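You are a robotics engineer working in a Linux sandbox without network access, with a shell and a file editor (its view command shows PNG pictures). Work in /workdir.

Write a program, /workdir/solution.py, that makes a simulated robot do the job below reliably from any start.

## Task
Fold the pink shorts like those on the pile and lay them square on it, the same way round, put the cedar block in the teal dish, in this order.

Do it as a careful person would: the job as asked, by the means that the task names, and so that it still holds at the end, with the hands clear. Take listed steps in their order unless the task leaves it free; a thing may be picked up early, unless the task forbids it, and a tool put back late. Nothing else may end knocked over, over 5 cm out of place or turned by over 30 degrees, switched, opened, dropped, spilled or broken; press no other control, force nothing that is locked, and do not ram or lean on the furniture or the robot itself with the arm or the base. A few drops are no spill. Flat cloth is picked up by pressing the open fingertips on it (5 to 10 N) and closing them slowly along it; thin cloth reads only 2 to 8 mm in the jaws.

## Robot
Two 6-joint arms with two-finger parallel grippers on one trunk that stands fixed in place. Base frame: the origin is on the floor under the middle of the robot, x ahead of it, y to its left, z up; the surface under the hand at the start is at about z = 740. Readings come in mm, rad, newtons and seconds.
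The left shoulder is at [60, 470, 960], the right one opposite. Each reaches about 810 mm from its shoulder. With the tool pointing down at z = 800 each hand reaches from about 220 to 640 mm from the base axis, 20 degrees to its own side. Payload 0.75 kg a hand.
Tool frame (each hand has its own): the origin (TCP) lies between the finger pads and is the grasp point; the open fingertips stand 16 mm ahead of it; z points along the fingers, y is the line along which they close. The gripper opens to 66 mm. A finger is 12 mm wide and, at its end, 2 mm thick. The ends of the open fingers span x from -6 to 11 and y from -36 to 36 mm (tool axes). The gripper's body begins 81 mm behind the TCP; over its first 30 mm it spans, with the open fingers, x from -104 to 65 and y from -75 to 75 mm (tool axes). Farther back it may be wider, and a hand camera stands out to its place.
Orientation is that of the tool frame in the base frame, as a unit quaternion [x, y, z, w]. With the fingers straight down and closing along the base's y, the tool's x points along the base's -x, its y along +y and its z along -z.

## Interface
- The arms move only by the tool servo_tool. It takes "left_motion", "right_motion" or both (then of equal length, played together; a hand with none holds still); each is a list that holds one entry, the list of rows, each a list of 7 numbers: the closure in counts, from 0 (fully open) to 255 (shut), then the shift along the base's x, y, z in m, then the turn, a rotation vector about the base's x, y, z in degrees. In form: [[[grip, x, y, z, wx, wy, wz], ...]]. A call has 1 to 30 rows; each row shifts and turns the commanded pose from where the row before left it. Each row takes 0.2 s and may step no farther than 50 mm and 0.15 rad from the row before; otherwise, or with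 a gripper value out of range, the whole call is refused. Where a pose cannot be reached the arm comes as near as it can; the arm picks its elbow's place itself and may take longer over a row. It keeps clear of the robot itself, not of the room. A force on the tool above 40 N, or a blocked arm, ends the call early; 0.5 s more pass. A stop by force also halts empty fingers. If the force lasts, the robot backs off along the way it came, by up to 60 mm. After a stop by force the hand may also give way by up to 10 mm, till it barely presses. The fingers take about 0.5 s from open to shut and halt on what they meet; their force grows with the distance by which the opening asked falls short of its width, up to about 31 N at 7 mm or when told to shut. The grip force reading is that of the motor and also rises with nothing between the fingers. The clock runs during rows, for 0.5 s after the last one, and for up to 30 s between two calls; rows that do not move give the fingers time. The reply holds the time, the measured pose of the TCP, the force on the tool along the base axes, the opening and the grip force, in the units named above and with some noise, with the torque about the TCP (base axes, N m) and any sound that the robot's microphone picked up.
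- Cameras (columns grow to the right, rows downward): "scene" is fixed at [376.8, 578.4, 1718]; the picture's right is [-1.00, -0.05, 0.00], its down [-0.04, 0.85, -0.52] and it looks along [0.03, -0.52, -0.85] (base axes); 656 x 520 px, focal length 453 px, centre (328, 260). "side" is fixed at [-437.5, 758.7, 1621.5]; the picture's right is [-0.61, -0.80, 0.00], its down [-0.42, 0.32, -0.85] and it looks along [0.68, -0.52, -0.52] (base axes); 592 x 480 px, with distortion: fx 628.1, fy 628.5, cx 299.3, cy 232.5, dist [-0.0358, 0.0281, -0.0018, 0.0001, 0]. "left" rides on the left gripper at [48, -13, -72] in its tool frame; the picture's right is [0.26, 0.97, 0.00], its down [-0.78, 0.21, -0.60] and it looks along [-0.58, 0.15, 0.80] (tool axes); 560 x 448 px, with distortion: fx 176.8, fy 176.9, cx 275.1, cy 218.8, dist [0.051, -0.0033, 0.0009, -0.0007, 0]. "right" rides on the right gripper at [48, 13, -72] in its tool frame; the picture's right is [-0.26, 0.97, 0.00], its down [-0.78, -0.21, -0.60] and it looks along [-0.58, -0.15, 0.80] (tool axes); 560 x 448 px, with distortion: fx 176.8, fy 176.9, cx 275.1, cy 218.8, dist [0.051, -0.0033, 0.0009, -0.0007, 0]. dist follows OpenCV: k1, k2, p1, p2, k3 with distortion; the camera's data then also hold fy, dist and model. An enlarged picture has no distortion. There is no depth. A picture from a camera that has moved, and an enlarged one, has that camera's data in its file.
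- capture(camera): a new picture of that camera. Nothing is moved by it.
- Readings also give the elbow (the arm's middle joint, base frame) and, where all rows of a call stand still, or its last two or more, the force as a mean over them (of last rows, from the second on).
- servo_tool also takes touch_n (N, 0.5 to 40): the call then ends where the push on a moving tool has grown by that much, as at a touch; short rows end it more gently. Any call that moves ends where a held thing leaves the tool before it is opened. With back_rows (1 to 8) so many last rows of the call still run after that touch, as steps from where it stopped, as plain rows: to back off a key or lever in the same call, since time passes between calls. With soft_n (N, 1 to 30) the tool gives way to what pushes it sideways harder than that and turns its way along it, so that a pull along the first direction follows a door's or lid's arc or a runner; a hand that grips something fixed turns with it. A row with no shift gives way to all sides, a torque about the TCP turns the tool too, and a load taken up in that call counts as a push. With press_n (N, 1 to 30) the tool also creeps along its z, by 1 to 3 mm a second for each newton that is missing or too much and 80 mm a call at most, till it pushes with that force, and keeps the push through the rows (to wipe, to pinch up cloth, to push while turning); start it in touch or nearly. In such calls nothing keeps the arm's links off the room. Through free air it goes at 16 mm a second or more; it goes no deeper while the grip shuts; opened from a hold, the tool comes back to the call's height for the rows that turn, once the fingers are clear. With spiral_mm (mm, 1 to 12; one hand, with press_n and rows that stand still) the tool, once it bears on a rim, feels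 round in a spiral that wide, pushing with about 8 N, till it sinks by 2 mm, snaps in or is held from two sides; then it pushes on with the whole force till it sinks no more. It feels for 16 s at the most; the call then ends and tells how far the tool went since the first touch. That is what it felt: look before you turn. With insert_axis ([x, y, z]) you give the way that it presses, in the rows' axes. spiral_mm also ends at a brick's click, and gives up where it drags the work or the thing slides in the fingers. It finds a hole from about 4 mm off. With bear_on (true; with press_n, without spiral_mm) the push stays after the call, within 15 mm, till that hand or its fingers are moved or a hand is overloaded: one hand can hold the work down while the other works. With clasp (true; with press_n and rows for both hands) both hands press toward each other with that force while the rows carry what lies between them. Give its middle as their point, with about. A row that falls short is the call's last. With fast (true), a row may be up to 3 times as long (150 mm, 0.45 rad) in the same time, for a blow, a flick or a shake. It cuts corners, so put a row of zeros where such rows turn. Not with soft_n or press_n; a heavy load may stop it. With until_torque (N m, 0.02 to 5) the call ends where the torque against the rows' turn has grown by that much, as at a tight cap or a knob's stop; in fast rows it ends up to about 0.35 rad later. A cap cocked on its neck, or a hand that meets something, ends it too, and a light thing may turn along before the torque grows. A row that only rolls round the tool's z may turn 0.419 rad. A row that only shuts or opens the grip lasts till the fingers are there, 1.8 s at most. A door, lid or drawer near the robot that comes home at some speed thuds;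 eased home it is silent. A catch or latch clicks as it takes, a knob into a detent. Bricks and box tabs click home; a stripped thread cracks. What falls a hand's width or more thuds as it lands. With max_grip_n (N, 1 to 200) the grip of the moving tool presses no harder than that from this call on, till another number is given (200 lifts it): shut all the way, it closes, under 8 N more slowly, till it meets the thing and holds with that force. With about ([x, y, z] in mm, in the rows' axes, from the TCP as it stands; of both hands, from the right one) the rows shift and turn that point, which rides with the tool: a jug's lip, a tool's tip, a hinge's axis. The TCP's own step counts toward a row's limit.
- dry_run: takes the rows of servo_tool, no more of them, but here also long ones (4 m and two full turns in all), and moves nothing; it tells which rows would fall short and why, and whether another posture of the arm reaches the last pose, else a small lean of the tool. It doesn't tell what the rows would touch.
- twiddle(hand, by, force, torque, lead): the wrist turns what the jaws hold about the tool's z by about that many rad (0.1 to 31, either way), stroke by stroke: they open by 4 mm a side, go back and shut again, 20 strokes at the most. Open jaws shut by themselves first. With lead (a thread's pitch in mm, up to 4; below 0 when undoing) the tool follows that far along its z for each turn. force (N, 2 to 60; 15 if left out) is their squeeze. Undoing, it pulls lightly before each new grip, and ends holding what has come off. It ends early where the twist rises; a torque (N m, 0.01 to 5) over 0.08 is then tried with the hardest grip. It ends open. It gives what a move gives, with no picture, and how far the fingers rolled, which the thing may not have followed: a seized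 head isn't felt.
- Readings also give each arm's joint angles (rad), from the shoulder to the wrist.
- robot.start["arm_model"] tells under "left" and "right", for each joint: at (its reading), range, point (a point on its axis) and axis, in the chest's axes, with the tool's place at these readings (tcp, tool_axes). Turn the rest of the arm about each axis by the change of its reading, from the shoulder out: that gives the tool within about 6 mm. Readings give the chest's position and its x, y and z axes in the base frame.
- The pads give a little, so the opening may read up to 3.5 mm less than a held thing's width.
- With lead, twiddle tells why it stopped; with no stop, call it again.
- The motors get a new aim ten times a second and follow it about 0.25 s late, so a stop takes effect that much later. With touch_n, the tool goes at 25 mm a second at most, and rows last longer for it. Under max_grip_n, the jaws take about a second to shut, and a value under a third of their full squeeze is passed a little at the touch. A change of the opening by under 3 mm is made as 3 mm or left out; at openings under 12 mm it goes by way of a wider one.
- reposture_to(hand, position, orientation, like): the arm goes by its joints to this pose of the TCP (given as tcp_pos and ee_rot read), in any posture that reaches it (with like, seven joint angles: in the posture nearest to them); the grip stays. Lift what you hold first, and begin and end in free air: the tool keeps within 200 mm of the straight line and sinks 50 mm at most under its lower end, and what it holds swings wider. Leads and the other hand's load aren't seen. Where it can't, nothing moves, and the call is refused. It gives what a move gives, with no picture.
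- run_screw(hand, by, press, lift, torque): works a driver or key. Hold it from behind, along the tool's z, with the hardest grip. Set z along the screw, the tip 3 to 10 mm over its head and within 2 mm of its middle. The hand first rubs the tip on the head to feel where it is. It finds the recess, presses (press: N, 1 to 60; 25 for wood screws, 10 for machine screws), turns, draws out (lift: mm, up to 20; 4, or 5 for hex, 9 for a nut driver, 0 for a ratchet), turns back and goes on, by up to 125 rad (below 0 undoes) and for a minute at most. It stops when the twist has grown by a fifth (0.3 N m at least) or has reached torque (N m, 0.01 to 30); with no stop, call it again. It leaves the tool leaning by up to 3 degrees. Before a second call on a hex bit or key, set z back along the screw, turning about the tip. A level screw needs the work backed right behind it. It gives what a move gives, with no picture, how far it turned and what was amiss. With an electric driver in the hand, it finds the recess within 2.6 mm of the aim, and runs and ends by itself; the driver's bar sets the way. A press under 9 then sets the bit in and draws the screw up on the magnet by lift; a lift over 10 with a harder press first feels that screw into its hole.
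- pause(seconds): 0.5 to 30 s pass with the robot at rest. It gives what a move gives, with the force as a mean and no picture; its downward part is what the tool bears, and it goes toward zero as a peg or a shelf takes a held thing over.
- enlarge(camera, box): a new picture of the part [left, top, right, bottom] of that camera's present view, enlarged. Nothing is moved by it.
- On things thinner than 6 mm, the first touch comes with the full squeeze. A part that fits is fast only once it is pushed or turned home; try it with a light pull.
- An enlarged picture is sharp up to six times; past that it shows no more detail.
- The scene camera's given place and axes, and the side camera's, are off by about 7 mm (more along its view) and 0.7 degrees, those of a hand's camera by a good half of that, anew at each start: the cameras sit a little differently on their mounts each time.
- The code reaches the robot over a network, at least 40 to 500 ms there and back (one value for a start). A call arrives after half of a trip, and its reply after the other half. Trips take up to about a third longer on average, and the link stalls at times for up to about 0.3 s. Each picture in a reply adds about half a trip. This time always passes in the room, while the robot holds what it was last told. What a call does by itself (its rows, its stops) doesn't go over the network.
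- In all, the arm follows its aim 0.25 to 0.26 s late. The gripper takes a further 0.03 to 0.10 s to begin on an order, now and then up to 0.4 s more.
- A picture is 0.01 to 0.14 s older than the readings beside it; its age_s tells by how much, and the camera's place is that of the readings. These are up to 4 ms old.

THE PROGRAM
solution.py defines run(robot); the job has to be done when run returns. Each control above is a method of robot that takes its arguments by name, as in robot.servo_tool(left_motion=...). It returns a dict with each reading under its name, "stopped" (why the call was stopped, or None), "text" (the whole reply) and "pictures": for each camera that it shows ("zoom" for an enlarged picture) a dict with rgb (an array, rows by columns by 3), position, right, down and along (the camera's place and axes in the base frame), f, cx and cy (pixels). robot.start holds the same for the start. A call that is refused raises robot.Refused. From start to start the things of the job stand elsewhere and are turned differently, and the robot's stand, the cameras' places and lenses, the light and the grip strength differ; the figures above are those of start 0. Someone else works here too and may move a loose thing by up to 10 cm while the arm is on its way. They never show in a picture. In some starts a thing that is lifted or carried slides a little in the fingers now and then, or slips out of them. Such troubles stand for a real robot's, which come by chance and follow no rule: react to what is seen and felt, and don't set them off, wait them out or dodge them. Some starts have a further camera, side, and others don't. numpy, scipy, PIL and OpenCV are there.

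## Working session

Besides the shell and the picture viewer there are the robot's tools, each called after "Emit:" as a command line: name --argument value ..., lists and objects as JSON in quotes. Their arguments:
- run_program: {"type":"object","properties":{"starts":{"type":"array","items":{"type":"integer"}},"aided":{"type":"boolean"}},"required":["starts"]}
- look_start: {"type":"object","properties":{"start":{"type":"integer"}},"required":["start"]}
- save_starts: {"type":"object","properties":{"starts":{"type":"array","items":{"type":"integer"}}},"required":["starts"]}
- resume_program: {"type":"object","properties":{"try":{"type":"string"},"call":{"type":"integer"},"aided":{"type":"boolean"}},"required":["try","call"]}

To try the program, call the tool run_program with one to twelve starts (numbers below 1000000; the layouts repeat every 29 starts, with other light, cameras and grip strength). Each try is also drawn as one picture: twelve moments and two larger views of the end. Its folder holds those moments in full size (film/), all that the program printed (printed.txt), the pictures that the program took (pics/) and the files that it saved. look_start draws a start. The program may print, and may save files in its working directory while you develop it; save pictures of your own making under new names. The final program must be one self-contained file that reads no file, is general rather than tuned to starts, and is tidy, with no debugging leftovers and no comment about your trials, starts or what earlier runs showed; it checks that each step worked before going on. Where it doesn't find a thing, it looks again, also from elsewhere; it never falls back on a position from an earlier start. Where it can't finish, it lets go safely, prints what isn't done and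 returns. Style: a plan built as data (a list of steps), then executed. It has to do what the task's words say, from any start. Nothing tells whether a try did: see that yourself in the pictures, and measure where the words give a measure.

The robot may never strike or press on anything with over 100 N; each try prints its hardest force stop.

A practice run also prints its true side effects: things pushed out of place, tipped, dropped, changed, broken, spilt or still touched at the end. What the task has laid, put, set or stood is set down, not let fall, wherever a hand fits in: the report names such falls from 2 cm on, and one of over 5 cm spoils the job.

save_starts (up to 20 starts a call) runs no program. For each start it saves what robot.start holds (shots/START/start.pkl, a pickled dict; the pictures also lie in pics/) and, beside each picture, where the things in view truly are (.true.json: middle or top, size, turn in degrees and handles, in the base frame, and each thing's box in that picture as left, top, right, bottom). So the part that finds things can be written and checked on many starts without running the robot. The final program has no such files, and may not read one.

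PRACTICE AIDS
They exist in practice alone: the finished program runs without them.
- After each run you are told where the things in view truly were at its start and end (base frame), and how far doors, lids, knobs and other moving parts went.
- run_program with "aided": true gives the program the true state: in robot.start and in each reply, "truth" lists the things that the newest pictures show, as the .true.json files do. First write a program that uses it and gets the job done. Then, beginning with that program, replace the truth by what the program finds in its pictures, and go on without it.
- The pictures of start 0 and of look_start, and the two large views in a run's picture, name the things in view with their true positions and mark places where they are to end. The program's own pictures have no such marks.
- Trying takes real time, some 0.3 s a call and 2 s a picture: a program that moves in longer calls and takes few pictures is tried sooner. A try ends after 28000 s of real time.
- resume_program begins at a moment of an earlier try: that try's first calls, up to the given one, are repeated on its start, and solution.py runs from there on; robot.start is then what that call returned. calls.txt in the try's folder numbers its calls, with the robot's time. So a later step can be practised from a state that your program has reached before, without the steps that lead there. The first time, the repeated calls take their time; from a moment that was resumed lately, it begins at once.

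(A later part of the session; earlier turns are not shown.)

```bash
cd /workdir; cat dev/s2.sh; bash dev/s2.sh 025 | cut -c1-220; python3 dev/mv.py pack 4 400 025 end
```

```text
python3 /workdir/dev/sum.py $1 '!rn' ${@:2} | sed -e 's/gaps[^;]*;//g' -e 's/tilt 2.5 first 66//g' -e 's/shove[^;]*;/s/g' -e 's/<[0-9]* pinch[^>]*left the tool>//g' -e 's/off \[[^]]*\]/o/g' -e 's/ pile \[/ [/' | tr -s ' '
0 retreat [26 30]; s s o 0 7 3.3; o 3 5 3.0; o 3 -2 -0.2; <117 lay_on_pile:849 left hand , : row 4 (row 4: the arm would meet the robot's body; short by 6.0 mm and 0.03> RES [[207,-282,1],[214,-296,7],[272,-203,2],[267,-
3 retreat [26 38]; s o 3 5 0.4; o 7 2 0.7; o 4 -3 -1.2; RES [[159,-256,1],[192,-306,10],[283,-186,2],[278,-184,23],[273,6,12]] 35.0 [413,-221] 7.0 o 1 2 0.8; s s
5 retreat [32 38]; s s o 4 14 3.5; o 6 8 1.6; o 3 0 -1.0; <117 lay_on_pile:849 left hand , : row 4 (row 4: the arm would meet the robot's body; short by 15.0 mm and 0.1> RES [[192,-289,1],[208,-304,8],[280,-188,-8],[269,
7 retreat [26 36]; s s o 6 -17 -0.4; o 4 -8 -3.0; o -0 -0 -1.3; RES [[186,-307,1],[184,-313,15],[272,-177,1],[263,-186,30],[268,6,20]] 32.0 [399,-220] 10.0 o 1 1 -0.8; s s back 17;
10 retreat [28 36]; s s o 12 0 -0.5; o 1 -0 0.3; o 3 -3 -0.7; RES [[183,-299,1],[210,-301,1],[268,-214,5],[270,-192,26],[272,-16,6]] 31.0 [421,-194] 10.0 o 3 -1 0.3; s s back 25;
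19 retreat [32 30]; s s o 12 -14 -0.3; o 7 -12 -4.3; o 8 -8 -6.2; <117 lay_on_pile:849 left hand , : row 4 (row 4: the arm would meet the robot's body; short by 15.0 mm and 0.1> RES [[178,-297,1],[182,-314,13],[268,-228,
21 retreat [22 44]; s s o -4 -8 -0.4; o 5 -4 -1.7; o 9 -1 -3.1; RES [[197,-297,1],[208,-308,9],[289,-214,-28],[301,-199,15],[299,-18,-27]] 30.0 [387,-208] 4.0 o 10 -1 -2.9; s s back 36;
23 retreat [24 38]; s s o -4 -14 -3.3; o 4 -9 -4.8; o 3 1 -2.1; RES [[159,-254,1],[199,-307,3],[275,-198,6],[274,-154,23],[261,0,3]] 38.0 [423,-245] 9.0 o -9 7 1.8; s s
26 retreat [28 44]; s s o -11 -13 0.6; o 1 -6 -1.2; o 10 -2 -3.1; RES [[207,-295,-3],[220,-303,5],[285,-208,0],[271,-207,29],[305,-24,14]] 33.0 [417,-190] 11.0 o 11 -1 -3.3; s s
28 retreat [46 40]; s s o 4 5 -3.5; o -1 1 -2.7; o 5 -1 -2.2; RES [[189,-315,0],[195,-315,11],[268,-175,2],[263,-183,27],[244,8,21]] 30.0 [428,-226] 11.0 o -1 2 1.2; s s
33 retreat [38 32]; s o 24 -3 -3.9; o 17 -6 -6.2; o 16 -2 -3.2; RES [[181,-294,1],[190,-314,15],[292,-163,2],[280,-182,26],[262,5,31]] 37.0 [423,-220] 10.0 o 7 3 -3.4; s s
37 retreat [30 46]; s s o 7 8 -2.9; o -1 2 -2.5; o 3 -1 -0.7; RES [[182,-303,1],[198,-306,12],[270,-202,1],[267,-185,31],[263,-6,9]] 31.0 [401,-219] 8.0 o 4 -2 -0.4; s s back 28;
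```

View /workdir/dev/v.png

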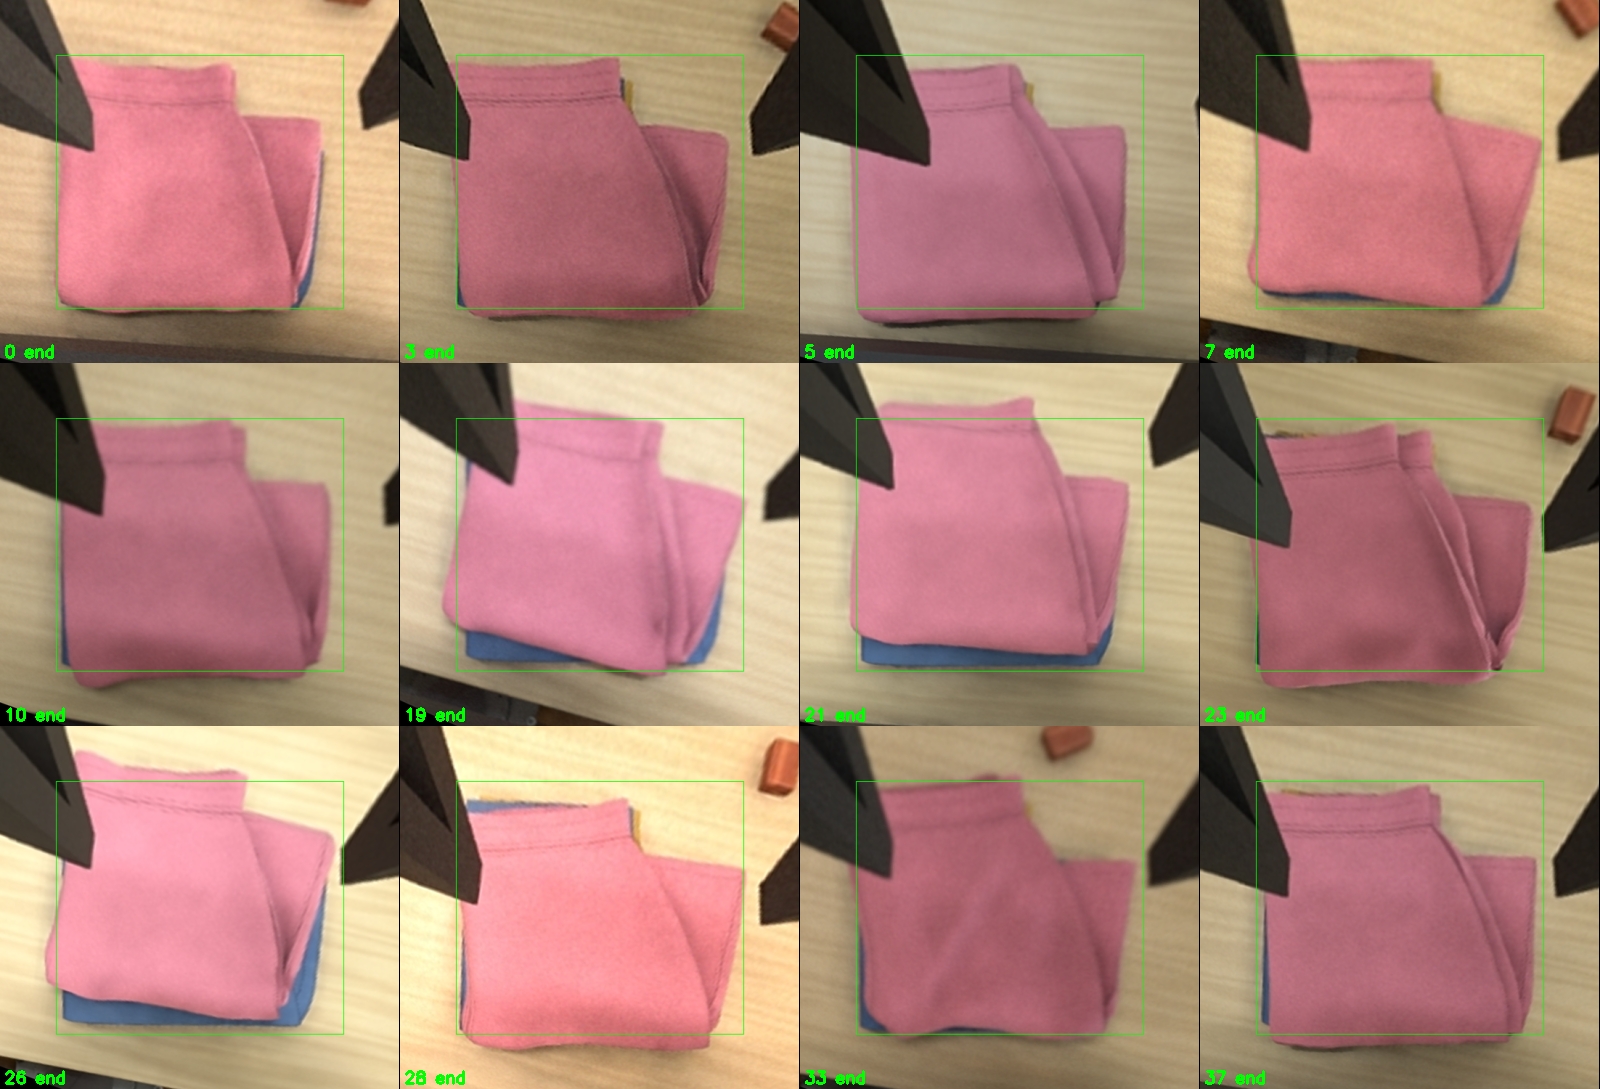

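```bash
cd /workdir; for s in 19 21 26 28; do echo == $s; awk '/STEP take_across/,/STEP return_pile/' runs/025_start$s/log.txt | sed -e 's/ M\[[^]]*\]//g' -e 's/ tilt=[^ ]*//g' | cut -c1-260; done
```

```text
== 19
STEP take_across W=516
82 take_across:784 t=94.5 l[412,265,903] e[-3,2,3] F[1,0,0] w=66.0 g=0.1 a[-0.3,1.6,-0.3] r[385,4,897] e[-2,-1,-3] F[-10,-18,-2] w=66.0 g=0.0 a[0.1,1.4,0.6] 
 FIND HALVED [672.2,208.6,-6.0,-15.5,25.6]  0.7 0.73 l[-1.8,0.3,0.8,1.1,7.0,2.6]off[10,3,9] r[1.2,-0.4,0.0,-2.0,-5.2,-2.7]off[-2,-8,4]
87 press:426 t=98.6 l[404,188,767] e[-6,4,7] F[-7,3,5] w=66.0 g=0.1 a[-0.2,1.6,-1.1] r[380,-3,757] e[0,-1,3] F[1,2,4] w=66.0 g=0.1 a[0.3,0.9,-0.1] 
88 press:429 t=100.0 l[411,184,745] e[-5,3,6] F[-8,4,6] w=66.0 g=0.2 a[-0.3,1.4,-0.7] r[381,1,746] e[2,1,14] F[-4,-7,18] w=66.0 g=0.0 a[1.1,0.5,0.3] 
89 press:434 t=100.8 l[412,183,742] e[-3,2,9] F[-7,4,10] w=65.7 g=0.0 a[-0.5,1.2,-0.9] 
 SNAP pressed 91 [[168,-30,756],[180,-40,719],[600,93,741],[650,18,754]] [664,191,741] 769.0
92 pinch:444 t=102.8 l[414,182,742] e[-1,1,8] F[-4,2,7] w=36.3 g=1.2 a[-0.6,1.1,-0.6] r[380,4,746] e[1,5,14] F[7,11,16] w=34.9 g=2.7 a[1.5,0.2,0.2] 
93 pinch:445 t=104.3 l[412,184,770] e[-4,4,-3] F[8,-4,-9] w=36.0 g=0.1 a[0.2,2.2,-0.6] r[375,-6,754] e[-4,-6,-18] F[14,21,-7] w=37.0 g=0.0 a[-0.9,1.7,0.1] 
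94 pinch:446 t=105.3 l[411,185,770] e[-5,4,-4] F[9,-5,-8] w=66.0 g=0.0 a[0.3,2.2,-0.8] r[374,-7,754] e[-5,-7,-18] F[16,24,-7] w=66.0 g=0.0 a[-1.2,1.8,0.1] 
95 pinch:447 t=106.5 l[411,184,742] e[-5,3,9] F[-6,2,8] w=65.8 g=0.0 a[-0.6,1.3,-1.0] r[379,0,747] e[0,1,15] F[-9,-12,18] w=66.0 g=0.1 a[0.9,0.6,0.4] 
96 pinch:448 t=112.2 l[414,183,741] e[-1,2,8] F[0,0,5] w=7.6 g=3.1 a[-0.6,1.1,-0.3] r[381,5,747] e[2,5,15] F[-4,-6,13] w=7.9 g=28.1 a[1.7,-0.0,0.5] 
 SNAP shut 98 [[203,-42,764],[198,-57,742],[580,86,742],[608,2,762]] [653,178,745] 782.0
STEP lay_on_pile W=723
99 lay_on_pile:829 t=114.2 l[405,183,796] e[-5,1,-4] F[9,-6,-9] w=2.7 g=23.4 a[0.1,2.4,-0.8] r[374,1,781] e[-6,-6,-19] F[17,25,-4] w=7.0 g=24.8 a[-1.1,2.1,0.1] 
 SNAP test2 101 [[202,-45,763],[197,-58,741],[565,80,741],[591,0,764]] [637,173,743] 816.0
102 lay_on_pile:831 t=117.0 l[406,184,1036] e[-4,2,-10] F[1,-2,-7] w=2.9 g=23.6 a[0.9,2.8,-0.6] r[380,11,1029] e[-1,5,-17] F[-1,-5,-8] w=6.8 g=24.9 a[-1.7,2.1,0.8] 
103 lay_on_pile:834 t=119.9 l[528,-66,1013] e[-4,1,-4] F[-8,11,0] w=2.7 g=23.7 a[1.0,1.9,-1.0] r[570,-238,1013] e[-4,3,-4] F[-2,1,2] w=6.8 g=24.8 a[0.2,2.2,0.6] 
 SNAP hang2 105 [[580,-291,840],[603,-307,836],[571,-237,785],[643,-206,811]] [582,-51,764] 1045.0
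 RESULT hang2 HR,HL,WL,WR,S [[292,-280,68],[310,-302,64],[297,-226,13],[375,-214,39],[356,-49,-8]] 273.0 pile [401,-213] 15.0
106 lay_on_pile:839 t=123.5 l[319,-118,801] e[7,5,7] F[2,-2,4] w=2.7 g=23.5 a[-0.3,0.2,-0.3] r[357,-293,801] e[2,2,7] F[2,1,3] w=6.8 g=24.5 a[0.8,0.4,0.1] 
 n: off [-15 -21 -26  -2  -9 -18  17  11  17] 12 -14 -0.3;
109 lay_on_pile:845 t=125.6 l[295,-111,793] e[11,5,-1] F[7,-14,-2] w=2.7 g=23.6 a[-0.0,0.4,-0.1] r[327,-288,795] e[-1,0,1] F[9,7,-4] w=6.8 g=24.3 a[0.2,1.8,-0.4] 
 n: off [-11 -20 -27  -3  -9  -5  16  10   0] 7 -12 -4.3;
112 lay_on_pile:845 t=127.5 l[272,-113,793] e[13,5,-1] F[6,-12,-2] w=2.5 g=23.7 a[0.0,0.5,0.1] r[314,-288,794] e[-1,-1,0] F[9,6,-6] w=6.8 g=24.4 a[0.0,2.0,-0.6] 
 n: off [ -7 -16 -24   3  -8  16  17   9  -2] 8 -8 -6.2;
 SNAP laid2 115 [[476,-335,773],[484,-350,786],[543,-244,772],[527,-216,806]] [520,-48,779] 829.0
 RESULT laid2 HR,HL,WL,WR,S [[177,-296,1],[181,-313,14],[267,-227,0],[259,-196,34],[299,-33,7]] 57.0 pile [401,-213] 16.0
116 lay_on_pile:848 t=129.3 l[259,-113,790] e[0,4,-4] F[2,-10,-1] w=25.8 g=0.5 a[0.5,0.6,-0.9] r[314,-287,794] e[-1,-1,0] F[6,5,-5] w=25.8 g=0.6 a[-0.2,1.8,-0.1] 
117 lay_on_pile:849 t=130.8 l[218,-123,788] e[15,14,-18] F[3,-11,-7] w=25.5 g=0.1 a[3.7,-4.8,-1.0] r[256,-306,801] e[-4,0,5] F[-7,-5,1] w=25.8 g=0.1 a[0.2,1.3,-0.2] !! left hand out of reach, approached as far as the arm can: row 4 (row 4: the arm would meet t
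118 lay_on_pile:850 t=132.0 l[217,-75,871] e[-1,-7,7] F[4,-12,-5] w=25.6 g=0.1 a[-1.2,0.0,0.1] r[254,-307,893] e[-5,-2,-3] F[-1,0,-7] w=25.8 g=0.0 a[-0.2,2.3,-0.3] 
STEP see_packet W=970
119 see_packet:855 t=135.3 l[298,413,1017] e[-2,-7,17] F[0,-1,-6] w=65.8 g=0.1 a[-0.0,-1.7,0.3] r[342,-205,1102] e[0,0,2] F[-10,-8,-8] w=65.8 g=0.1 a[0.2,-0.3,0.1] 
 SNAP end 121 [[476,-335,773],[484,-351,785],[543,-244,772],[526,-217,807]] [521,-47,775] 814.0
 RESULT end HR,HL,WL,WR,S [[178,-297,1],[182,-314,13],[268,-228,0],[259,-197,35],[301,-32,3]] 42.0 pile [400,-213] 16.0
 n: off [ -4 -14 -21   4  -8  19  20  13   1] 11 -6 -6.1;
 FIND PACKET [406.8,-209.5,4.2] err[6.8,3.5,-11.8] 0.83 0.82 r[-0.1,-0.3,0.0,-1.6,-0.2,-1.8]off[0,-1,8]
STEP return_pile W=982
== 21
STEP take_across W=572
82 take_across:784 t=112.3 l[445,282,899] e[-5,2,-1] F[-11,2,0] w=63.4 g=0.0 a[-0.5,1.4,0.1] r[404,21,895] e[-2,-3,-5] F[-9,-14,-2] w=65.5 g=0.3 a[-0.2,0.4,0.6] 
 FIND HALVED [687.0,205.8,-9.1,-3.3,-2.6]  0.71 0.68 l[0.6,0.4,-0.3,0.6,-2.9,-2.1]off[12,2,-2] r[1.5,-0.2,-0.3,1.3,-7.0,1.5]off[1,-7,-9]
87 press:426 t=116.6 l[420,187,765] e[-2,1,5] F[-2,2,3] w=63.4 g=0.1 a[-0.4,1.2,-0.4] r[383,9,754] e[-1,-3,0] F[1,1,2] w=65.5 g=0.2 a[0.1,-0.3,-0.1] 
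88 press:429 t=118.4 l[425,183,753] e[0,-2,15] F[-10,7,21] w=65.0 g=0.0 a[-1.3,0.0,-1.3] r[386,15,746] e[3,0,14] F[-6,-9,19] w=65.5 g=0.1 a[0.9,-0.8,-0.0] 
 SNAP pressed 90 [[188,-16,763],[184,-23,741],[659,15,743],[671,26,768]] [677,202,741] 771.0
91 pinch:444 t=120.5 l[430,181,753] e[6,-3,14] F[-1,0,15] w=36.4 g=2.3 a[-1.6,-0.7,-0.6] r[387,18,747] e[4,3,15] F[-6,-8,15] w=34.3 g=3.5 a[1.5,-1.3,-0.1] 
92 pinch:445 t=122.1 l[421,187,771] e[-3,2,-7] F[10,-4,-9] w=35.6 g=0.1 a[0.3,1.9,-0.2] r[381,8,752] e[-2,-7,-20] F[12,18,-7] w=34.3 g=0.1 a[-1.1,0.6,0.1] 
93 pinch:446 t=123.2 l[420,187,772] e[-4,2,-7] F[10,-4,-7] w=65.8 g=0.0 a[0.4,2.1,-0.2] r[380,6,753] e[-3,-8,-19] F[-1,0,-5] w=66.0 g=0.1 a[-1.5,0.8,0.1] 
94 pinch:447 t=124.5 l[426,184,753] e[2,-1,15] F[-9,6,20] w=65.0 g=0.0 a[-1.5,0.1,-1.0] r[386,15,746] e[3,1,14] F[-2,-3,17] w=66.0 g=0.0 a[0.8,-0.8,0.1] 
95 pinch:448 t=127.4 l[430,182,753] e[6,-2,14] F[0,1,14] w=7.0 g=18.2 a[-1.6,0.1,0.3] r[388,18,747] e[5,4,15] F[4,7,16] w=8.8 g=31.0 a[1.6,-1.4,0.3] 
 SNAP shut 97 [[224,-31,764],[219,-42,741],[637,1,745],[638,14,775]] [678,189,748] 778.0
STEP lay_on_pile W=741
98 lay_on_pile:829 t=129.9 l[418,184,793] e[-4,1,-7] F[9,-5,-8] w=4.9 g=31.3 a[0.2,1.8,-0.4] r[380,14,778] e[-5,-7,-22] F[2,3,-6] w=7.8 g=29.1 a[-1.8,1.2,0.2] 
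 SNAP test2 100 [[221,-31,764],[215,-41,741],[617,2,743],[620,14,772]] [660,190,747] 810.0
101 lay_on_pile:831 t=132.8 l[422,185,1032] e[1,2,-14] F[0,0,-7] w=4.7 g=31.2 a[1.0,3.0,-0.3] r[386,22,1020] e[1,2,-26] F[2,4,-6] w=7.5 g=28.4 a[-2.0,1.4,0.5] 
102 lay_on_pile:834 t=136.1 l[537,-92,1006] e[-3,1,-11] F[-13,19,-3] w=4.7 g=31.5 a[1.4,2.2,-0.8] r[551,-258,1013] e[-4,1,-4] F[-4,-3,0] w=7.3 g=28.6 a[0.0,0.8,0.8] 
 SNAP hang2 104 [[533,-330,848],[567,-338,840],[552,-248,756],[611,-241,772]] [544,-76,749] 1037.0
 RESULT hang2 HR,HL,WL,WR,S [[275,-290,76],[308,-301,68],[300,-210,-16],[359,-207,0],[304,-38,-23]] 265.0 pile [388,-208] 4.0
105 lay_on_pile:839 t=140.1 l[324,-111,800] e[9,2,6] F[2,-1,4] w=4.7 g=31.2 a[-0.4,-0.2,-0.2] r[334,-278,800] e[4,0,6] F[2,0,3] w=7.3 g=27.9 a[0.8,-0.7,0.1] 
 n: off [-10 -11 -14  -2  -4  -5  -3  -7   2] -4 -8 -0.4;
108 lay_on_pile:845 t=142.1 l[317,-106,796] e[13,1,2] F[10,-14,2] w=4.7 g=31.0 a[-0.4,-0.2,0.1] r[322,-274,796] e[3,-1,2] F[6,3,-2] w=7.3 g=28.0 a[0.4,0.1,-0.1] 
 n: off [ -6  -7 -11   2  -1   5   9   4   4] 5 -4 -1.7;
111 lay_on_pile:845 t=144.1 l[301,-104,795] e[18,4,1] F[8,-11,1] w=4.7 g=31.1 a[-0.5,-0.1,0.5] r[304,-273,795] e[1,-1,1] F[8,7,-4] w=7.3 g=28.3 a[0.3,0.0,-0.1] 
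 n: off [-2 -5 -7  3  1 10 16 12  0] 9 -1 -3.1;
 SNAP laid2 114 [[455,-342,773],[465,-351,781],[539,-253,743],[551,-239,786]] [539,-60,745] 825.0
 RESULT laid2 HR,HL,WL,WR,S [[197,-297,1],[207,-307,9],[287,-214,-29],[300,-201,14],[301,-21,-27]] 53.0 pile [387,-208] 4.0
115 lay_on_pile:848 t=146.5 l[284,-106,791] e[1,1,-3] F[4,-5,0] w=25.7 g=0.2 a[0.1,0.4,-0.8] r[303,-273,795] e[0,-1,1] F[5,3,-5] w=26.5 g=0.1 a[0.1,0.0,-0.2] 
116 lay_on_pile:849 t=148.1 l[224,-110,796] e[0,4,-10] F[2,-5,-3] w=25.7 g=0.1 a[0.8,0.6,-0.3] r[243,-281,799] e[-2,-1,3] F[-4,-2,1] w=26.5 g=0.0 a[0.6,-0.5,0.1] 
117 lay_on_pile:850 t=149.4 l[222,-59,870] e[-2,1,-11] F[5,-12,-5] w=25.7 g=0.1 a[0.6,1.3,-0.6] r[241,-282,892] e[-4,-3,-4] F[1,0,-5] w=26.5 g=0.1 a[0.0,0.9,0.1] 
STEP see_packet W=993
118 see_packet:855 t=152.5 l[298,418,1002] e[-2,-2,2] F[-5,1,-5] w=66.0 g=0.0 a[-0.7,0.4,-0.1] r[329,-194,1099] e[1,0,-1] F[-7,-8,-7] w=66.0 g=0.0 a[-0.8,-0.3,0.4] 
 SNAP end 120 [[455,-342,773],[466,-352,781],[541,-253,744],[551,-237,787]] [537,-57,745] 802.0
 RESULT end HR,HL,WL,WR,S [[197,-297,1],[208,-308,9],[289,-214,-28],[301,-199,15],[299,-18,-27]] 30.0 pile [387,-208] 4.0
 n: off [-3 -6 -8  5  1 11 16 13  3] 10 -1 -2.9;
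 FIND PACKET [412.1,-198.3,0.5] err[25.1,9.7,-3.5] 0.83 0.83 r[-0.2,0.1,-0.2,-0.2,0.5,-0.1]off[0,-4,-1]
STEP return_pile W=1008
== 26
STEP take_across W=571
82 take_across:784 t=92.4 l[400,290,896] e[-1,0,-4] F[11,-2,-5] w=66.0 g=0.0 a[-0.5,2.1,-0.2] r[367,30,900] e[-5,-2,0] F[-9,-15,-2] w=66.0 g=0.1 a[-0.5,1.9,0.3] 
 FIND HALVED [659.8,233.9,-6.5,-12.1,-8.4]  0.81 0.72 l[0.5,-0.2,-0.6,-0.2,-4.8,-3.7]off[7,13,-2] r[1.1,0.4,-0.7,0.7,-5.0,3.8]off[0,2,-1]
87 press:426 t=96.2 l[389,198,764] e[-6,3,3] F[-7,3,5] w=66.0 g=0.1 a[-0.1,1.9,-0.8] r[364,23,761] e[-2,-3,6] F[1,1,4] w=66.0 g=0.0 a[-0.0,1.0,0.1] 
88 press:429 t=97.4 l[397,192,748] e[-3,0,10] F[-9,5,15] w=65.5 g=0.0 a[-1.0,1.1,-1.3] r[367,29,747] e[0,0,14] F[-8,-13,15] w=65.7 g=0.1 a[0.5,0.7,-0.1] 
 SNAP pressed 90 [[157,-20,739],[176,-20,718],[640,37,743],[634,26,763]] [643,219,749] 768.0
91 pinch:444 t=99.3 l[401,192,748] e[1,-1,10] F[-4,2,11] w=34.6 g=1.9 a[-1.0,0.6,-0.5] r[374,28,747] e[8,0,14] F[2,-1,11] w=35.3 g=2.3 a[1.2,0.2,-0.3] 
92 pinch:445 t=100.8 l[396,195,773] e[-4,2,-6] F[10,-5,-8] w=37.0 g=0.1 a[0.1,2.3,-0.5] r[365,19,754] e[-2,-10,-19] F[4,6,-7] w=34.5 g=0.1 a[-1.6,2.4,-0.2] 
93 pinch:446 t=102.7 l[396,195,772] e[-4,3,-6] F[1,-1,-1] w=66.0 g=0.0 a[0.3,2.5,-0.5] r[365,20,755] e[-1,-9,-17] F[12,18,-6] w=66.0 g=0.1 a[-1.4,2.3,-0.1] 
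94 pinch:447 t=104.0 l[399,192,748] e[-2,0,10] F[-8,5,15] w=65.6 g=0.1 a[-1.0,0.8,-1.0] r[369,29,747] e[2,0,14] F[-9,-13,15] w=65.8 g=0.1 a[0.7,1.0,-0.5] 
95 pinch:448 t=106.4 l[402,191,748] e[2,-2,10] F[0,2,13] w=7.7 g=25.0 a[-1.0,0.7,-0.2] r[373,31,747] e[6,3,14] F[5,8,13] w=6.4 g=21.1 a[1.4,0.4,-0.1] 
 SNAP shut 97 [[187,-4,770],[179,-20,736],[610,31,744],[597,25,764]] [623,216,754] 783.0
STEP lay_on_pile W=726
98 lay_on_pile:829 t=108.0 l[392,191,794] e[-2,0,-6] F[9,-6,-10] w=6.6 g=22.8 a[0.2,2.0,-0.7] r[362,28,782] e[-5,-6,-18] F[8,15,-7] w=6.3 g=20.9 a[-1.6,2.6,0.0] 
 SNAP test2 100 [[182,-11,764],[177,-18,733],[592,32,745],[578,27,764]] [605,216,755] 822.0
101 lay_on_pile:831 t=110.7 l[393,191,1035] e[-1,1,-11] F[3,0,-7] w=6.5 g=22.0 a[1.1,3.2,-0.6] r[370,36,1025] e[3,2,-21] F[4,11,-3] w=6.2 g=20.2 a[-2.0,2.7,0.4] 
102 lay_on_pile:834 t=113.7 l[562,-66,1008] e[-1,3,-9] F[-9,11,-1] w=6.5 g=22.0 a[1.4,2.0,-0.7] r[586,-225,1011] e[-5,1,-6] F[-10,-5,-3] w=6.2 g=20.8 a[-0.2,2.9,0.3] 
 SNAP hang2 104 [[556,-265,827],[590,-296,815],[618,-205,773],[647,-202,801]] [647,-41,781] 1038.0
 RESULT hang2 HR,HL,WL,WR,S [[260,-257,55],[288,-294,43],[333,-210,1],[362,-213,29],[392,-55,9]] 266.0 pile [418,-191] 11.0
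105 lay_on_pile:839 t=117.4 l[352,-102,800] e[12,6,6] F[4,-3,6] w=6.6 g=22.5 a[-0.5,-0.2,-0.1] r[369,-265,802] e[2,0,8] F[0,-1,2] w=6.3 g=21.0 a[0.7,0.8,-0.2] 
 n: off [-29 -17 -24  13   1 -14 -13 -15  11] -11 -13 0.6;
108 lay_on_pile:845 t=119.1 l[342,-91,796] e[14,4,2] F[10,-14,2] w=6.8 g=23.0 a[-0.5,0.1,0.0] r[357,-254,800] e[2,-1,6] F[3,1,1] w=6.2 g=20.8 a[0.4,1.3,-0.4] 
 n: off [-12 -12 -20  20   9   5  -4  -4  18] 1 -6 -1.2;
111 lay_on_pile:845 t=120.8 l[331,-89,797] e[18,5,3] F[11,-12,2] w=6.9 g=23.6 a[-0.5,0.2,0.2] r[341,-253,795] e[0,-3,1] F[8,5,-5] w=6.3 g=20.9 a[-0.1,2.1,-0.5] 
 n: off [ -7  -8 -16  22  18  23   5   0  20] 10 -2 -3.1;
 SNAP laid2 114 [[510,-311,769],[524,-316,777],[571,-213,772],[558,-216,798]] [560,-30,780] 828.0
 RESULT laid2 HR,HL,WL,WR,S [[207,-295,-3],[220,-303,5],[286,-210,0],[272,-211,26],[310,-29,8]] 56.0 pile [417,-190] 11.0
115 lay_on_pile:848 t=123.4 l[333,-89,798] e[21,5,4] F[-2,4,-1] w=25.6 g=0.0 a[-0.6,-0.3,-0.2] r[340,-253,795] e[-1,-3,1] F[5,4,-5] w=26.4 g=0.1 a[-0.2,2.1,-0.1] 
116 lay_on_pile:849 t=125.0 l[255,-101,795] e[0,4,-11] F[3,-8,-6] w=25.6 g=0.1 a[0.6,1.2,-0.2] r[280,-262,801] e[-3,0,5] F[-7,-4,1] w=26.3 g=0.0 a[0.1,1.4,-0.3] 
117 lay_on_pile:850 t=126.2 l[254,-50,870] e[0,1,-11] F[5,-12,-6] w=25.6 g=0.2 a[0.3,1.4,-0.5] r[278,-263,895] e[-6,-2,-1] F[0,2,-5] w=26.3 g=0.1 a[-0.5,2.7,-0.2] 
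STEP see_packet W=996
118 see_packet:855 t=129.2 l[297,418,999] e[-3,-2,-1] F[1,0,-6] w=66.0 g=0.0 a[-0.8,0.6,-0.3] r[363,-179,1103] e[2,0,3] F[-10,-8,-7] w=66.0 g=0.1 a[0.6,0.2,-0.1] 
 SNAP end 120 [[510,-311,769],[524,-316,777],[570,-211,772],[556,-212,801]] [554,-26,786] 805.0
 RESULT end HR,HL,WL,WR,S [[207,-295,-3],[220,-303,5],[285,-208,0],[271,-207,29],[305,-24,14]] 33.0 pile [417,-190] 11.0
 n: off [ -3 -10 -20  22  18  23   7   2  23] 11 -1 -3.3;
 FIND PACKET [439.9,-181.8,1.9] err[22.9,8.2,-9.1] 0.81 0.81 r[-0.3,-0.5,0.2,-1.5,3.1,-8.5]off[4,-4,14]
STEP return_pile W=1009
== 28
STEP take_across W=509
84 take_across:784 t=89.4 l[407,270,897] e[-2,2,-3] F[12,-3,-4] w=65.9 g=0.1 a[-0.3,2.0,-0.3] r[405,8,897] e[-5,0,-3] F[-11,-14,-2] w=65.5 g=0.2 a[-0.1,1.9,0.4] 
 FIND HALVED [674.2,234.0,-0.6,-0.1,-9.1]  0.75 0.93 l[-0.5,-0.6,-0.6,-4.5,6.8,-1.7]off[-4,0,12] r[-2.3,0.9,-0.5,4.7,8.9,2.8]off[-8,12,2]
89 press:426 t=92.8 l[409,177,763] e[-6,4,3] F[-8,4,5] w=65.9 g=0.0 a[-0.0,1.7,-0.5] r[398,-3,758] e[-4,0,4] F[2,1,4] w=65.5 g=0.1 a[0.5,1.1,0.4] 
90 press:429 t=93.9 l[418,170,748] e[-2,1,10] F[-10,6,16] w=65.9 g=0.1 a[-0.8,1.3,-0.1] r[402,-2,742] e[-4,0,9] F[-9,-13,13] w=65.5 g=0.1 a[0.5,1.1,0.3] 
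 SNAP pressed 92 [[204,-67,755],[212,-65,741],[604,103,742],[674,34,749]] [675,227,751] 765.0
93 pinch:444 t=95.2 l[419,169,748] e[-1,0,10] F[-9,4,12] w=34.3 g=1.9 a[-0.6,1.2,-0.3] r[403,-1,742] e[-3,2,10] F[-8,-10,11] w=36.3 g=1.4 a[0.9,0.9,0.1] 
94 pinch:445 t=96.7 l[416,172,771] e[-4,2,-7] F[10,-5,-9] w=36.7 g=0.2 a[0.4,2.2,-0.7] r[399,-11,754] e[-7,-8,-19] F[5,8,-7] w=35.5 g=0.0 a[-1.2,2.5,-0.2] 
95 pinch:446 t=97.6 l[414,172,771] e[-6,2,-7] F[11,-5,-9] w=65.9 g=0.0 a[0.3,2.4,-0.8] r[399,-11,755] e[-7,-9,-18] F[-1,0,-6] w=65.5 g=0.1 a[-1.3,2.6,-0.1] 
96 pinch:447 t=98.9 l[417,169,748] e[-3,0,10] F[-9,4,15] w=65.9 g=0.2 a[-1.0,1.4,-0.9] r[405,-4,742] e[-1,-2,10] F[-5,-6,11] w=65.5 g=0.1 a[0.6,1.1,-0.1] 
97 pinch:448 t=101.5 l[422,168,749] e[2,-1,10] F[-3,2,12] w=7.4 g=26.0 a[-1.0,0.8,-0.1] r[406,-1,743] e[0,2,10] F[4,4,12] w=10.1 g=28.4 a[1.2,0.9,0.2] 
 SNAP shut 99 [[242,-66,759],[251,-68,742],[600,106,742],[649,30,753]] [651,219,762] 784.0
STEP lay_on_pile W=634
100 lay_on_pile:829 t=102.9 l[411,169,793] e[-4,2,-7] F[10,-5,-9] w=7.4 g=26.1 a[0.3,2.3,-0.5] r[396,-6,781] e[-7,-7,-19] F[1,3,-6] w=7.0 g=18.9 a[-1.1,3.0,0.4] 
 SNAP test2 102 [[241,-68,757],[251,-69,742],[581,106,742],[627,29,753]] [633,221,759] 824.0
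103 lay_on_pile:831 t=105.2 l[413,170,1032] e[-2,2,-14] F[2,-1,-9] w=7.4 g=24.9 a[1.3,3.1,-0.5] r[402,4,1025] e[-1,3,-21] F[2,2,-6] w=7.0 g=19.2 a[-1.7,2.8,0.5] 
104 lay_on_pile:834 t=108.1 l[566,-104,1005] e[0,3,-12] F[-9,15,3] w=7.0 g=24.1 a[1.6,2.3,-0.6] r[589,-272,1013] e[-4,0,-4] F[-7,-3,0] w=7.0 g=19.2 a[0.2,2.6,0.7] 
 SNAP hang2 106 [[555,-331,849],[592,-343,852],[585,-222,778],[648,-224,795]] [651,-68,797] 1039.0
 RESULT hang2 HR,HL,WL,WR,S [[244,-286,77],[278,-305,80],[294,-185,6],[355,-199,23],[388,-46,25]] 267.0 pile [428,-226] 11.0
107 lay_on_pile:839 t=111.5 l[350,-138,797] e[7,8,3] F[2,-2,3] w=7.0 g=24.7 a[-0.1,0.4,-0.3] r[374,-310,802] e[4,-1,8] F[3,0,3] w=7.0 g=19.5 a[0.8,0.6,-0.2] 
 n: off [15 14  1 -8 -4 14  8  5 -7] 4 5 -3.5;
110 lay_on_pile:845 t=113.1 l[330,-148,792] e[8,10,-2] F[-4,19,5] w=7.0 g=24.7 a[0.2,0.5,-0.4] r[359,-321,796] e[-1,0,2] F[8,5,-6] w=7.0 g=19.5 a[0.3,2.0,0.0] 
 n: off [ 12   8  -1  -9 -11   7   4  -2  -8] -1 1 -2.7;
113 lay_on_pile:845 t=114.7 l[317,-157,792] e[10,10,-2] F[-4,19,3] w=7.0 g=24.1 a[0.3,0.6,-0.4] r[351,-327,795] e[-1,0,1] F[8,4,-5] w=7.0 g=19.2 a[0.1,1.8,-0.3] 
 n: off [  8   7  -2 -13 -13  11  10   1  -1] 5 -1 -2.2;
 SNAP laid2 116 [[506,-370,772],[512,-370,784],[566,-225,772],[569,-230,795]] [520,-47,793] 829.0
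 RESULT laid2 HR,HL,WL,WR,S [[188,-315,0],[194,-316,12],[275,-184,0],[277,-189,23],[263,0,21]] 57.0 pile [428,-226] 11.0
117 lay_on_pile:848 t=121.2 l[306,-161,790] e[-1,6,-4] F[-3,11,3] w=26.1 g=0.0 a[0.4,0.8,-1.0] r[351,-328,795] e[-1,0,1] F[0,-2,0] w=25.7 g=0.1 a[0.2,1.8,-0.5] 
118 lay_on_pile:849 t=122.7 l[246,-176,790] e[-4,8,-16] F[-2,5,-4] w=26.1 g=0.1 a[1.5,1.2,-0.4] r[292,-345,801] e[-4,-1,5] F[-8,-3,1] w=25.7 g=0.1 a[0.3,1.2,-0.0] 
119 lay_on_pile:850 t=123.8 l[250,-125,865] e[0,3,-16] F[7,-17,-5] w=26.1 g=0.0 a[1.0,1.3,-0.4] r[291,-346,894] e[-4,-2,-2] F[0,0,-7] w=25.7 g=0.0 a[0.0,2.3,0.0] 
STEP see_packet W=928
120 see_packet:855 t=127.0 l[298,418,999] e[-2,-2,-1] F[0,0,-6] w=65.9 g=0.1 a[-0.7,0.9,-0.2] r[362,-217,1102] e[1,-2,2] F[-10,-9,-7] w=65.9 g=0.2 a[0.4,-0.4,-0.1] 
 SNAP end 122 [[507,-370,772],[513,-369,783],[558,-218,774],[554,-226,799]] [499,-43,793] 802.0
 RESULT end HR,HL,WL,WR,S [[189,-315,0],[195,-315,11],[268,-175,2],[263,-183,27],[244,8,21]] 30.0 pile [428,-226] 11.0
 n: off [ 11  12   6 -17 -14  -2   1  -9   1] -1 2 1.2;
 FIND PACKET [416.0,-228.5,14.8] err[-12.0,-2.5,3.8] 0.81 0.78 r[-0.8,0.1,-0.1,-0.8,2.7,-1.3]off[0,4,-1]
STEP return_pile W=940
```

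```bash
cd /workdir; grep -H "left the tool" runs/*/log.txt | grep -v " pinch:" | sed -e 's/ M\[[^]]*\]//g' -e 's/ tilt=[^ ]*//g' | cut -c1-330 | tail -30; echo; grep -H "PRINT" runs/*/log.txt | cut -c1-150 | tail -30; cat dev/mock.py
```

```text
runs/005_start33/log.txt:shut l t=6.6 wall=32 p=[448.5, 343.6, 758.3] cmd=[448.0, 344.0, 758.0] dR=0.0 F=[-3.0, 1.2, 5.0] w=38.4 g=1.2 stopped in row 2 (left hand): the held thing left the tool; the commanded pose is now the  
runs/005_start33/log.txt:shut r t=6.6 wall=32 p=[443.9, -156.7, 758.9] cmd=[444.0, -157.0, 759.0] dR=0.0 F=[-4.0, -2.4, 3.9] w=38.4 g=1.4 stopped in row 2 (left hand): the held thing left the tool; the commanded pose is now the  
runs/005_start7/log.txt:shut l t=6.8 wall=35 p=[443.8, 290.2, 758.2] cmd=[444.0, 290.0, 758.0] dR=0.0 F=[0.6, -0.2, 2.7] w=37.8 g=0.5 stopped in row 2 (left hand): the held thing left the tool; the commanded pose is now the  
runs/005_start7/log.txt:shut r t=6.8 wall=35 p=[443.8, -211.9, 758.6] cmd=[444.0, -212.0, 759.0] dR=0.0 F=[-2.6, -1.9, 3.6] w=38.8 g=1.2 stopped in row 2 (left hand): the held thing left the tool; the commanded pose is now the  
runs/006_start10/log.txt:lift r t=26.2 W=161 p=[620, -61, 828] c=[620, -61, 828] dR=0.0 F=[6, 5, 0] w=2.4 g=28.6 stopped in row 5 (left hand): the held thing left the tool; the commanded pose is now the  
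runs/006_start10/log.txt:lift l t=26.2 W=161 p=[275, -61, 843] c=[275, -61, 843] dR=0.0 F=[-4, 8, -2] w=0.0 g=21.8 stopped in row 5 (left hand): the held thing left the tool; the commanded pose is now the  
runs/007_start28/log.txt:shut l t=48.9 W=427 p=[326, -31, 760] c=[326, -31, 760] dR=0.0 F=[-2, 6, 4] w=21.4 g=4.3 stopped in row 2 (left hand): the held thing left the tool; the commanded pose is now the  
runs/007_start28/log.txt:shut r t=48.9 W=427 p=[531, -64, 761] c=[531, -64, 761] dR=0.0 F=[-5, -4, 3] w=21.1 g=1.0 stopped in row 2 (left hand): the held thing left the tool; the commanded pose is now the  
runs/012_start7/log.txt:shut l t=59.4 W=338 p=[417, 132, 759] c=[417, 132, 759] dR=0.0 F=[0, 1, 2] w=21.4 g=4.3 stopped in row 2 (left hand): the held thing left the tool; the commanded pose is now the  
runs/012_start7/log.txt:shut r t=59.4 W=338 p=[431, -65, 758] c=[431, -65, 758] dR=0.0 F=[4, 4, 3] w=21.1 g=1.1 stopped in row 2 (left hand): the held thing left the tool; the commanded pose is now the  
runs/013_start10/log.txt:shut r t=35.4 W=379 p=[239, -66, 760] c=[239, -66, 760] dR=0.0 F=[-1, -2, 2] w=15.9 g=0.1 stopped in row 6 (right hand): the held thing left the tool; the commanded pose is now the 
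runs/013_start10/log.txt:lift l t=53.5 W=578 p=[558, -20, 977] c=[558, -20, 977] dR=0.0 F=[-1, 3, -1] w=0.0 g=18.3 stopped in row 12 (left hand): the held thing left the tool; the commanded pose is now the 
runs/013_start10/log.txt:lift r t=53.5 W=578 p=[260, -154, 1053] c=[260, -154, 1053] dR=0.0 F=[-1, -2, -1] w=6.9 g=16.1 stopped in row 12 (left hand): the held thing left the tool; the commanded pose is now the 
runs/013_start19/log.txt:shut r t=19.5 W=148 p=[244, -63, 763] c=[244, -63, 763] dR=0.0 F=[0, 1, 3] w=7.0 g=0.1 stopped in row 7 (right hand): the held thing left the tool; the commanded pose is now the 
runs/013_start19/log.txt:shut l t=19.5 W=148 p=[558, -4, 768] c=[558, -4, 768] dR=0.0 F=[-6, 8, 2] w=12.2 g=0.4 stopped in row 7 (right hand): the held thing left the tool; the commanded pose is now the 
runs/013_start33/log.txt:shut l t=60.1 W=489 p=[411, 163, 762] c=[411, 163, 762] dR=0.0 F=[-2, 1, 2] w=15.0 g=6.0 stopped in row 6 (right hand): the held thing left the tool; the commanded pose is now the 
runs/013_start33/log.txt:shut r t=60.1 W=489 p=[422, -25, 759] c=[422, -25, 759] dR=0.0 F=[3, 4, 2] w=17.5 g=0.0 stopped in row 6 (right hand): the held thing left the tool; the commanded pose is now the 
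runs/013_start37/log.txt:shut r t=25.7 W=195 p=[237, -6, 755] c=[237, -6, 755] dR=0.0 F=[3, 4, 2] w=7.8 g=0.1 stopped in row 7 (right hand): the held thing left the tool; the commanded pose is now the 
runs/013_start37/log.txt:shut l t=25.7 W=195 p=[582, 26, 760] c=[582, 26, 760] dR=0.0 F=[2, -3, 0] w=8.6 g=0.2 stopped in row 7 (right hand): the held thing left the tool; the commanded pose is now the 
runs/013_start7/log.txt:shut l t=66.9 W=560 p=[419, 163, 760] c=[419, 163, 760] dR=0.0 F=[0, 1, 3] w=16.9 g=0.6 stopped in row 6 (left hand): the held thing left the tool; the commanded pose is now the  
runs/013_start7/log.txt:shut r t=66.9 W=560 p=[432, -25, 761] c=[432, -25, 761] dR=0.0 F=[12, 14, 1] w=15.3 g=3.0 stopped in row 6 (left hand): the held thing left the tool; the commanded pose is now the  
runs/017_start7/log.txt:62 experiment:553 t=78.2 r[253,32,744] e[3,0,10] F[1,3,2] w=24.2 g=1.4 a[0.7,-0.3,-0.7] !! stopped in row 5 (right hand): the held thing left the tool; the commanded pose 
runs/019_start10/log.txt:77 shut:404 t=97.7 l[396,153,754] e[1,-6,15] F[-2,1,3] w=31.8 g=2.1 a[-1.7,1.0,0.0] r[389,-8,745] e[-1,4,13] F[3,6,3] w=33.0 g=1.4 a[1.5,-0.2,0.1] !! stopped in row 4 (left hand): the held thing left the tool; the commanded pose i
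runs/019_start19/log.txt:28 shut:404 t=32.3 l[637,54,758] e[4,-1,18] F[-8,9,3] w=20.8 g=0.0 a[-0.3,-1.7,-1.3] r[293,20,746] e[6,0,13] F[-2,-3,3] w=21.0 g=2.1 a[0.8,-1.1,-0.5] !! stopped in row 4 (right hand): the held thing left the tool; the commanded pose 
runs/019_start23/log.txt:77 shut:404 t=131.6 l[416,137,755] e[5,-2,16] F[-1,1,3] w=31.9 g=1.7 a[-1.1,0.5,0.1] r[362,-25,745] e[-6,6,13] F[-3,-2,3] w=31.3 g=1.2 a[1.1,-0.6,1.1] !! stopped in row 4 (left hand): the held thing left the tool; the commanded pose i
runs/019_start26/log.txt:77 shut:404 t=92.6 l[401,170,749] e[1,-3,11] F[-3,2,4] w=23.4 g=1.5 a[-1.4,0.6,-0.2] r[393,2,747] e[5,2,15] F[-2,-4,3] w=23.2 g=3.1 a[1.3,0.2,-0.2] !! stopped in row 5 (right hand): the held thing left the tool; the commanded pose 
runs/021_start21/log.txt:82 cross_fold:699 t=112.4 l[426,177,753] e[5,-5,15] F[-2,0,2] w=15.1 g=2.0 a[-1.6,-0.1,-0.2] r[389,24,748] e[1,4,15] F[3,3,2] w=16.9 g=0.0 a[1.7,-1.2,0.2] !! stopped in row 2 (left hand): the held thing left the tool; the commanded pose i
runs/021_start23/log.txt:82 cross_fold:699 t=138.9 l[432,148,756] e[6,-5,17] F[0,0,2] w=16.6 g=0.1 a[-1.5,0.3,-0.5] r[366,-9,745] e[-5,8,13] F[-2,-3,2] w=14.8 g=2.8 a[0.9,-1.1,0.7] !! stopped in row 2 (left hand): the held thing left the tool; the commanded pose i
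runs/021_start3/log.txt:82 cross_fold:699 t=122.2 l[407,177,752] e[3,-3,14] F[0,1,2] w=36.1 g=1.3 a[-1.7,0.5,0.3] r[386,7,744] e[-1,3,12] F[11,16,2] w=35.2 g=1.8 a[1.5,0.6,0.1] !! stopped in row 2 (right hand): the held thing left the tool; the commanded pose 

runs/017_start23/log.txt:PRINT Not done: experiment
runs/017_start26/log.txt:PRINT Not done: experiment
runs/017_start28/log.txt:PRINT Not done: experiment
runs/017_start3/log.txt:PRINT Not done: experiment
runs/017_start33/log.txt:PRINT Not done: experiment
runs/017_start37/log.txt:PRINT Not done: experiment
runs/017_start5/log.txt:PRINT Not done: experiment
runs/017_start7/log.txt:PRINT Not done: experiment
runs/018_start10/log.txt:PRINT Not done: empty
runs/018_start19/log.txt:PRINT Not done: legs
runs/018_start26/log.txt:PRINT Not done: legs
runs/018_start33/log.txt:PRINT Not done: return_pile
runs/018_start7/log.txt:PRINT Not done: legs
runs/019_start19/log.txt:PRINT Not done: empty
runs/021_start19/log.txt:PRINT Not done: fetch_pile
runs/021_start26/log.txt:PRINT Not done: empty
runs/021_start28/log.txt:PRINT Not done: the pile is not to be seen
runs/021_start37/log.txt:PRINT Not done: fetch_pile
runs/021_start7/log.txt:PRINT Not done: fetch_pile
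runs/022_start19/log.txt:PRINT Not done: take_middle
runs/022_start21/log.txt:PRINT Not done: take_middle
runs/022_start23/log.txt:PRINT Not done: take_middle
runs/022_start28/log.txt:PRINT Not done: take_middle
runs/022_start3/log.txt:PRINT Not done: take_middle
runs/022_start33/log.txt:PRINT Not done: take_middle
runs/022_start36/log.txt:PRINT Not done: take_middle
runs/022_start37/log.txt:PRINT Not done: take_middle
runs/023_start10/log.txt:PRINT Stopped: three tries did not do it. Not done: check the folded shorts; slide the pile back to its place; put the block 
runs/023_start5/log.txt:PRINT Stopped: three tries did not do it. Not done: slide the pile back to its place; put the block in the dish
runs/024_start19/log.txt:PRINT Stopped: three tries did not do it. Not done: take the shorts by their cross line; fold the shorts onto the pile; check
import sys; sys.path.insert(0,'/workdir/dev')
import numpy as np, geo, sol as m
from scipy.spatial.transform import Rotation as R
import os,inspect
src=inspect.getsource(m.room); src=src[:src.index('    return np.min')].replace('def room','def joints')+'    return np.round([span,drop,bend,twist,roll],2).tolist()'
ns=dict(vars(m)); exec(src,ns); joints=ns['joints']
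class Robot:
    class Refused(Exception): pass
    def __init__(s,i): s.start=geo.start(i); s.r={k:v for k,v in s.start.items()}; s.t=0
    def capture(s,camera): return s.start
    def servo_tool(s,**kw):
        r=dict(s.r); fr=sys._getframe(1)
        while fr.f_code.co_name in('move','grip','press','pinch'): fr=fr.f_back
        for h in m.HANDS:
            if h+'_motion' in kw:
                p=np.array(r[h+'_tcp_pos']); Q=R.from_quat(r[h+'_ee_rot']); worst=(99,)
                rows=kw[h+'_motion'][0]; assert 1<=len(rows)<=30
                for row in rows:
                    assert np.linalg.norm(row[1:4])<=.05 and np.linalg.norm(row[4:])<=np.degrees(.15),(row,fr.f_lineno)
                    p=p+np.array(row[1:4])*1000; Q=R.from_rotvec(row[4:],degrees=True)*Q
                    g=m.room(h,p+Q.apply([0,0,16]),Q.as_matrix())
                    if os.environ.get('J')==fr.f_code.co_name+h: print('   ',p.round(),Q.apply([0,0,1]).round(2),joints(h,p+Q.apply([0,0,16]),Q.as_matrix()))
                    if g<worst[0]: worst=(g,p.round().tolist(),Q.apply([0,0,1]).round(2).tolist())
                if worst[0]<0: print('  reach',fr.f_code.co_name,fr.f_lineno,h,round(worst[0]),*worst[1:])
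                if V: print(round(worst[0]),fr.f_code.co_name,fr.f_lineno,h,len(rows),p.round(),'z',Q.apply([0,0,1]).round(2),'y',Q.apply([0,1,0]).round(2))
                r[h+'_tcp_pos']=p.tolist(); r[h+'_ee_rot']=Q.as_quat().tolist(); r[h+'_grip_width']=max(66*(1-row[0]/255),getattr(s,'held',5))
        s.t+=len(rows)*.2+.8; s.r=r; return r
V=len(sys.argv)>1 and sys.argv[1]=='v'
for i in map(int,sys.argv[1+V:]):
    T=geo.fulltruth(i); S=T['pink shorts']['neck']; b=T.get('folded blue shorts') or T.get('folded yellow shorts') or dict(centre=[380,S[1]-490],yaw=-90); st={'pile':np.array([*b['centre'][:2],b['yaw']+90])}
    def note(k,*a):
        if k=='job': st['job']=a[0]
    d=T.get('cedar block') or dict(centre=[700,-450],yaw=0); st['block']=np.array([*d['centre'][:2],d['yaw']])
    def find(self,shape,*a,**k):
        j=st['job']
        if shape is m.SHORTS: return np.array([*j.work_place.at(418,0)[:2],6.])
        if shape is m.JOINED: return np.array([*j.work_place.at(425,0)[:2],5,42,0,0,0.])
        if shape is m.HALVED: return np.array([668,215,0,0,0.])
        if shape in (): pass
        if shape is m.PILE or shape is m.PACKET: return st['pile'] if j.pile is None else np.array([j.pile.x,j.pile.y,j.pile.yaw])
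        if shape is m.BLOCK: return st['block'].copy()
        d=T['teal dish']; return np.array([*(d.get('centre') or d['top'])[:2],d['yaw']])
    if 'sb' not in globals(): sb,db,tb=m.Job.set_block,m.Job.draw_block,m.Job.take_block
    def set_block(self,hand,spot,tool): sb(self,hand,spot,tool); st['block']=np.array([*spot[:2],m.heading(-tool.apply([1,0,0]))])
    def draw_block(self,hand,block): db(self,hand,block); st['block'][:2]=self.arms.tip(hand)[:2]; print('  drawn',block.round(),st['block'].round())
    def take_block(self,*a): r.held=36; return tb(self,*a)
    m.Job.set_block,m.Job.draw_block,m.Job.take_block=set_block,draw_block,take_block
    if 'sh' not in globals(): sh=m.Job.see_pile
    def see_pile(self,near):
        if self.pile is not None: self.pile=near
        sh(self,near)
    m.Job.see_pile=see_pile
    m.note=note; m.Job.packet_offset=lambda *a:np.zeros(3); m.Eyes.find=find; m.Eyes.calibrate=lambda s,x:np.array([S[0],S[1],0.]); m.Eyes.look=lambda s,h:[None]*2; m.Eyes.correct_hands=lambda s,p:0; m.find_slit=lambda *a:0; cnt=[0]
    def pe(p,f,u,v,z):
        if abs(v[0])>abs(v[-1]): return 27*np.sign(v[0])
        cnt[0]+=1; return v[80-20*(cnt[0]>6)*((cnt[0]-1)//2%2)]
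    m.pink_extent=pe
    import os; m.T.update(eval(os.environ.get('T','{}'))) if hasattr(m,'T') else 0
    r=Robot(i); m.run(r); print('start',i,'time',round(r.t))
```

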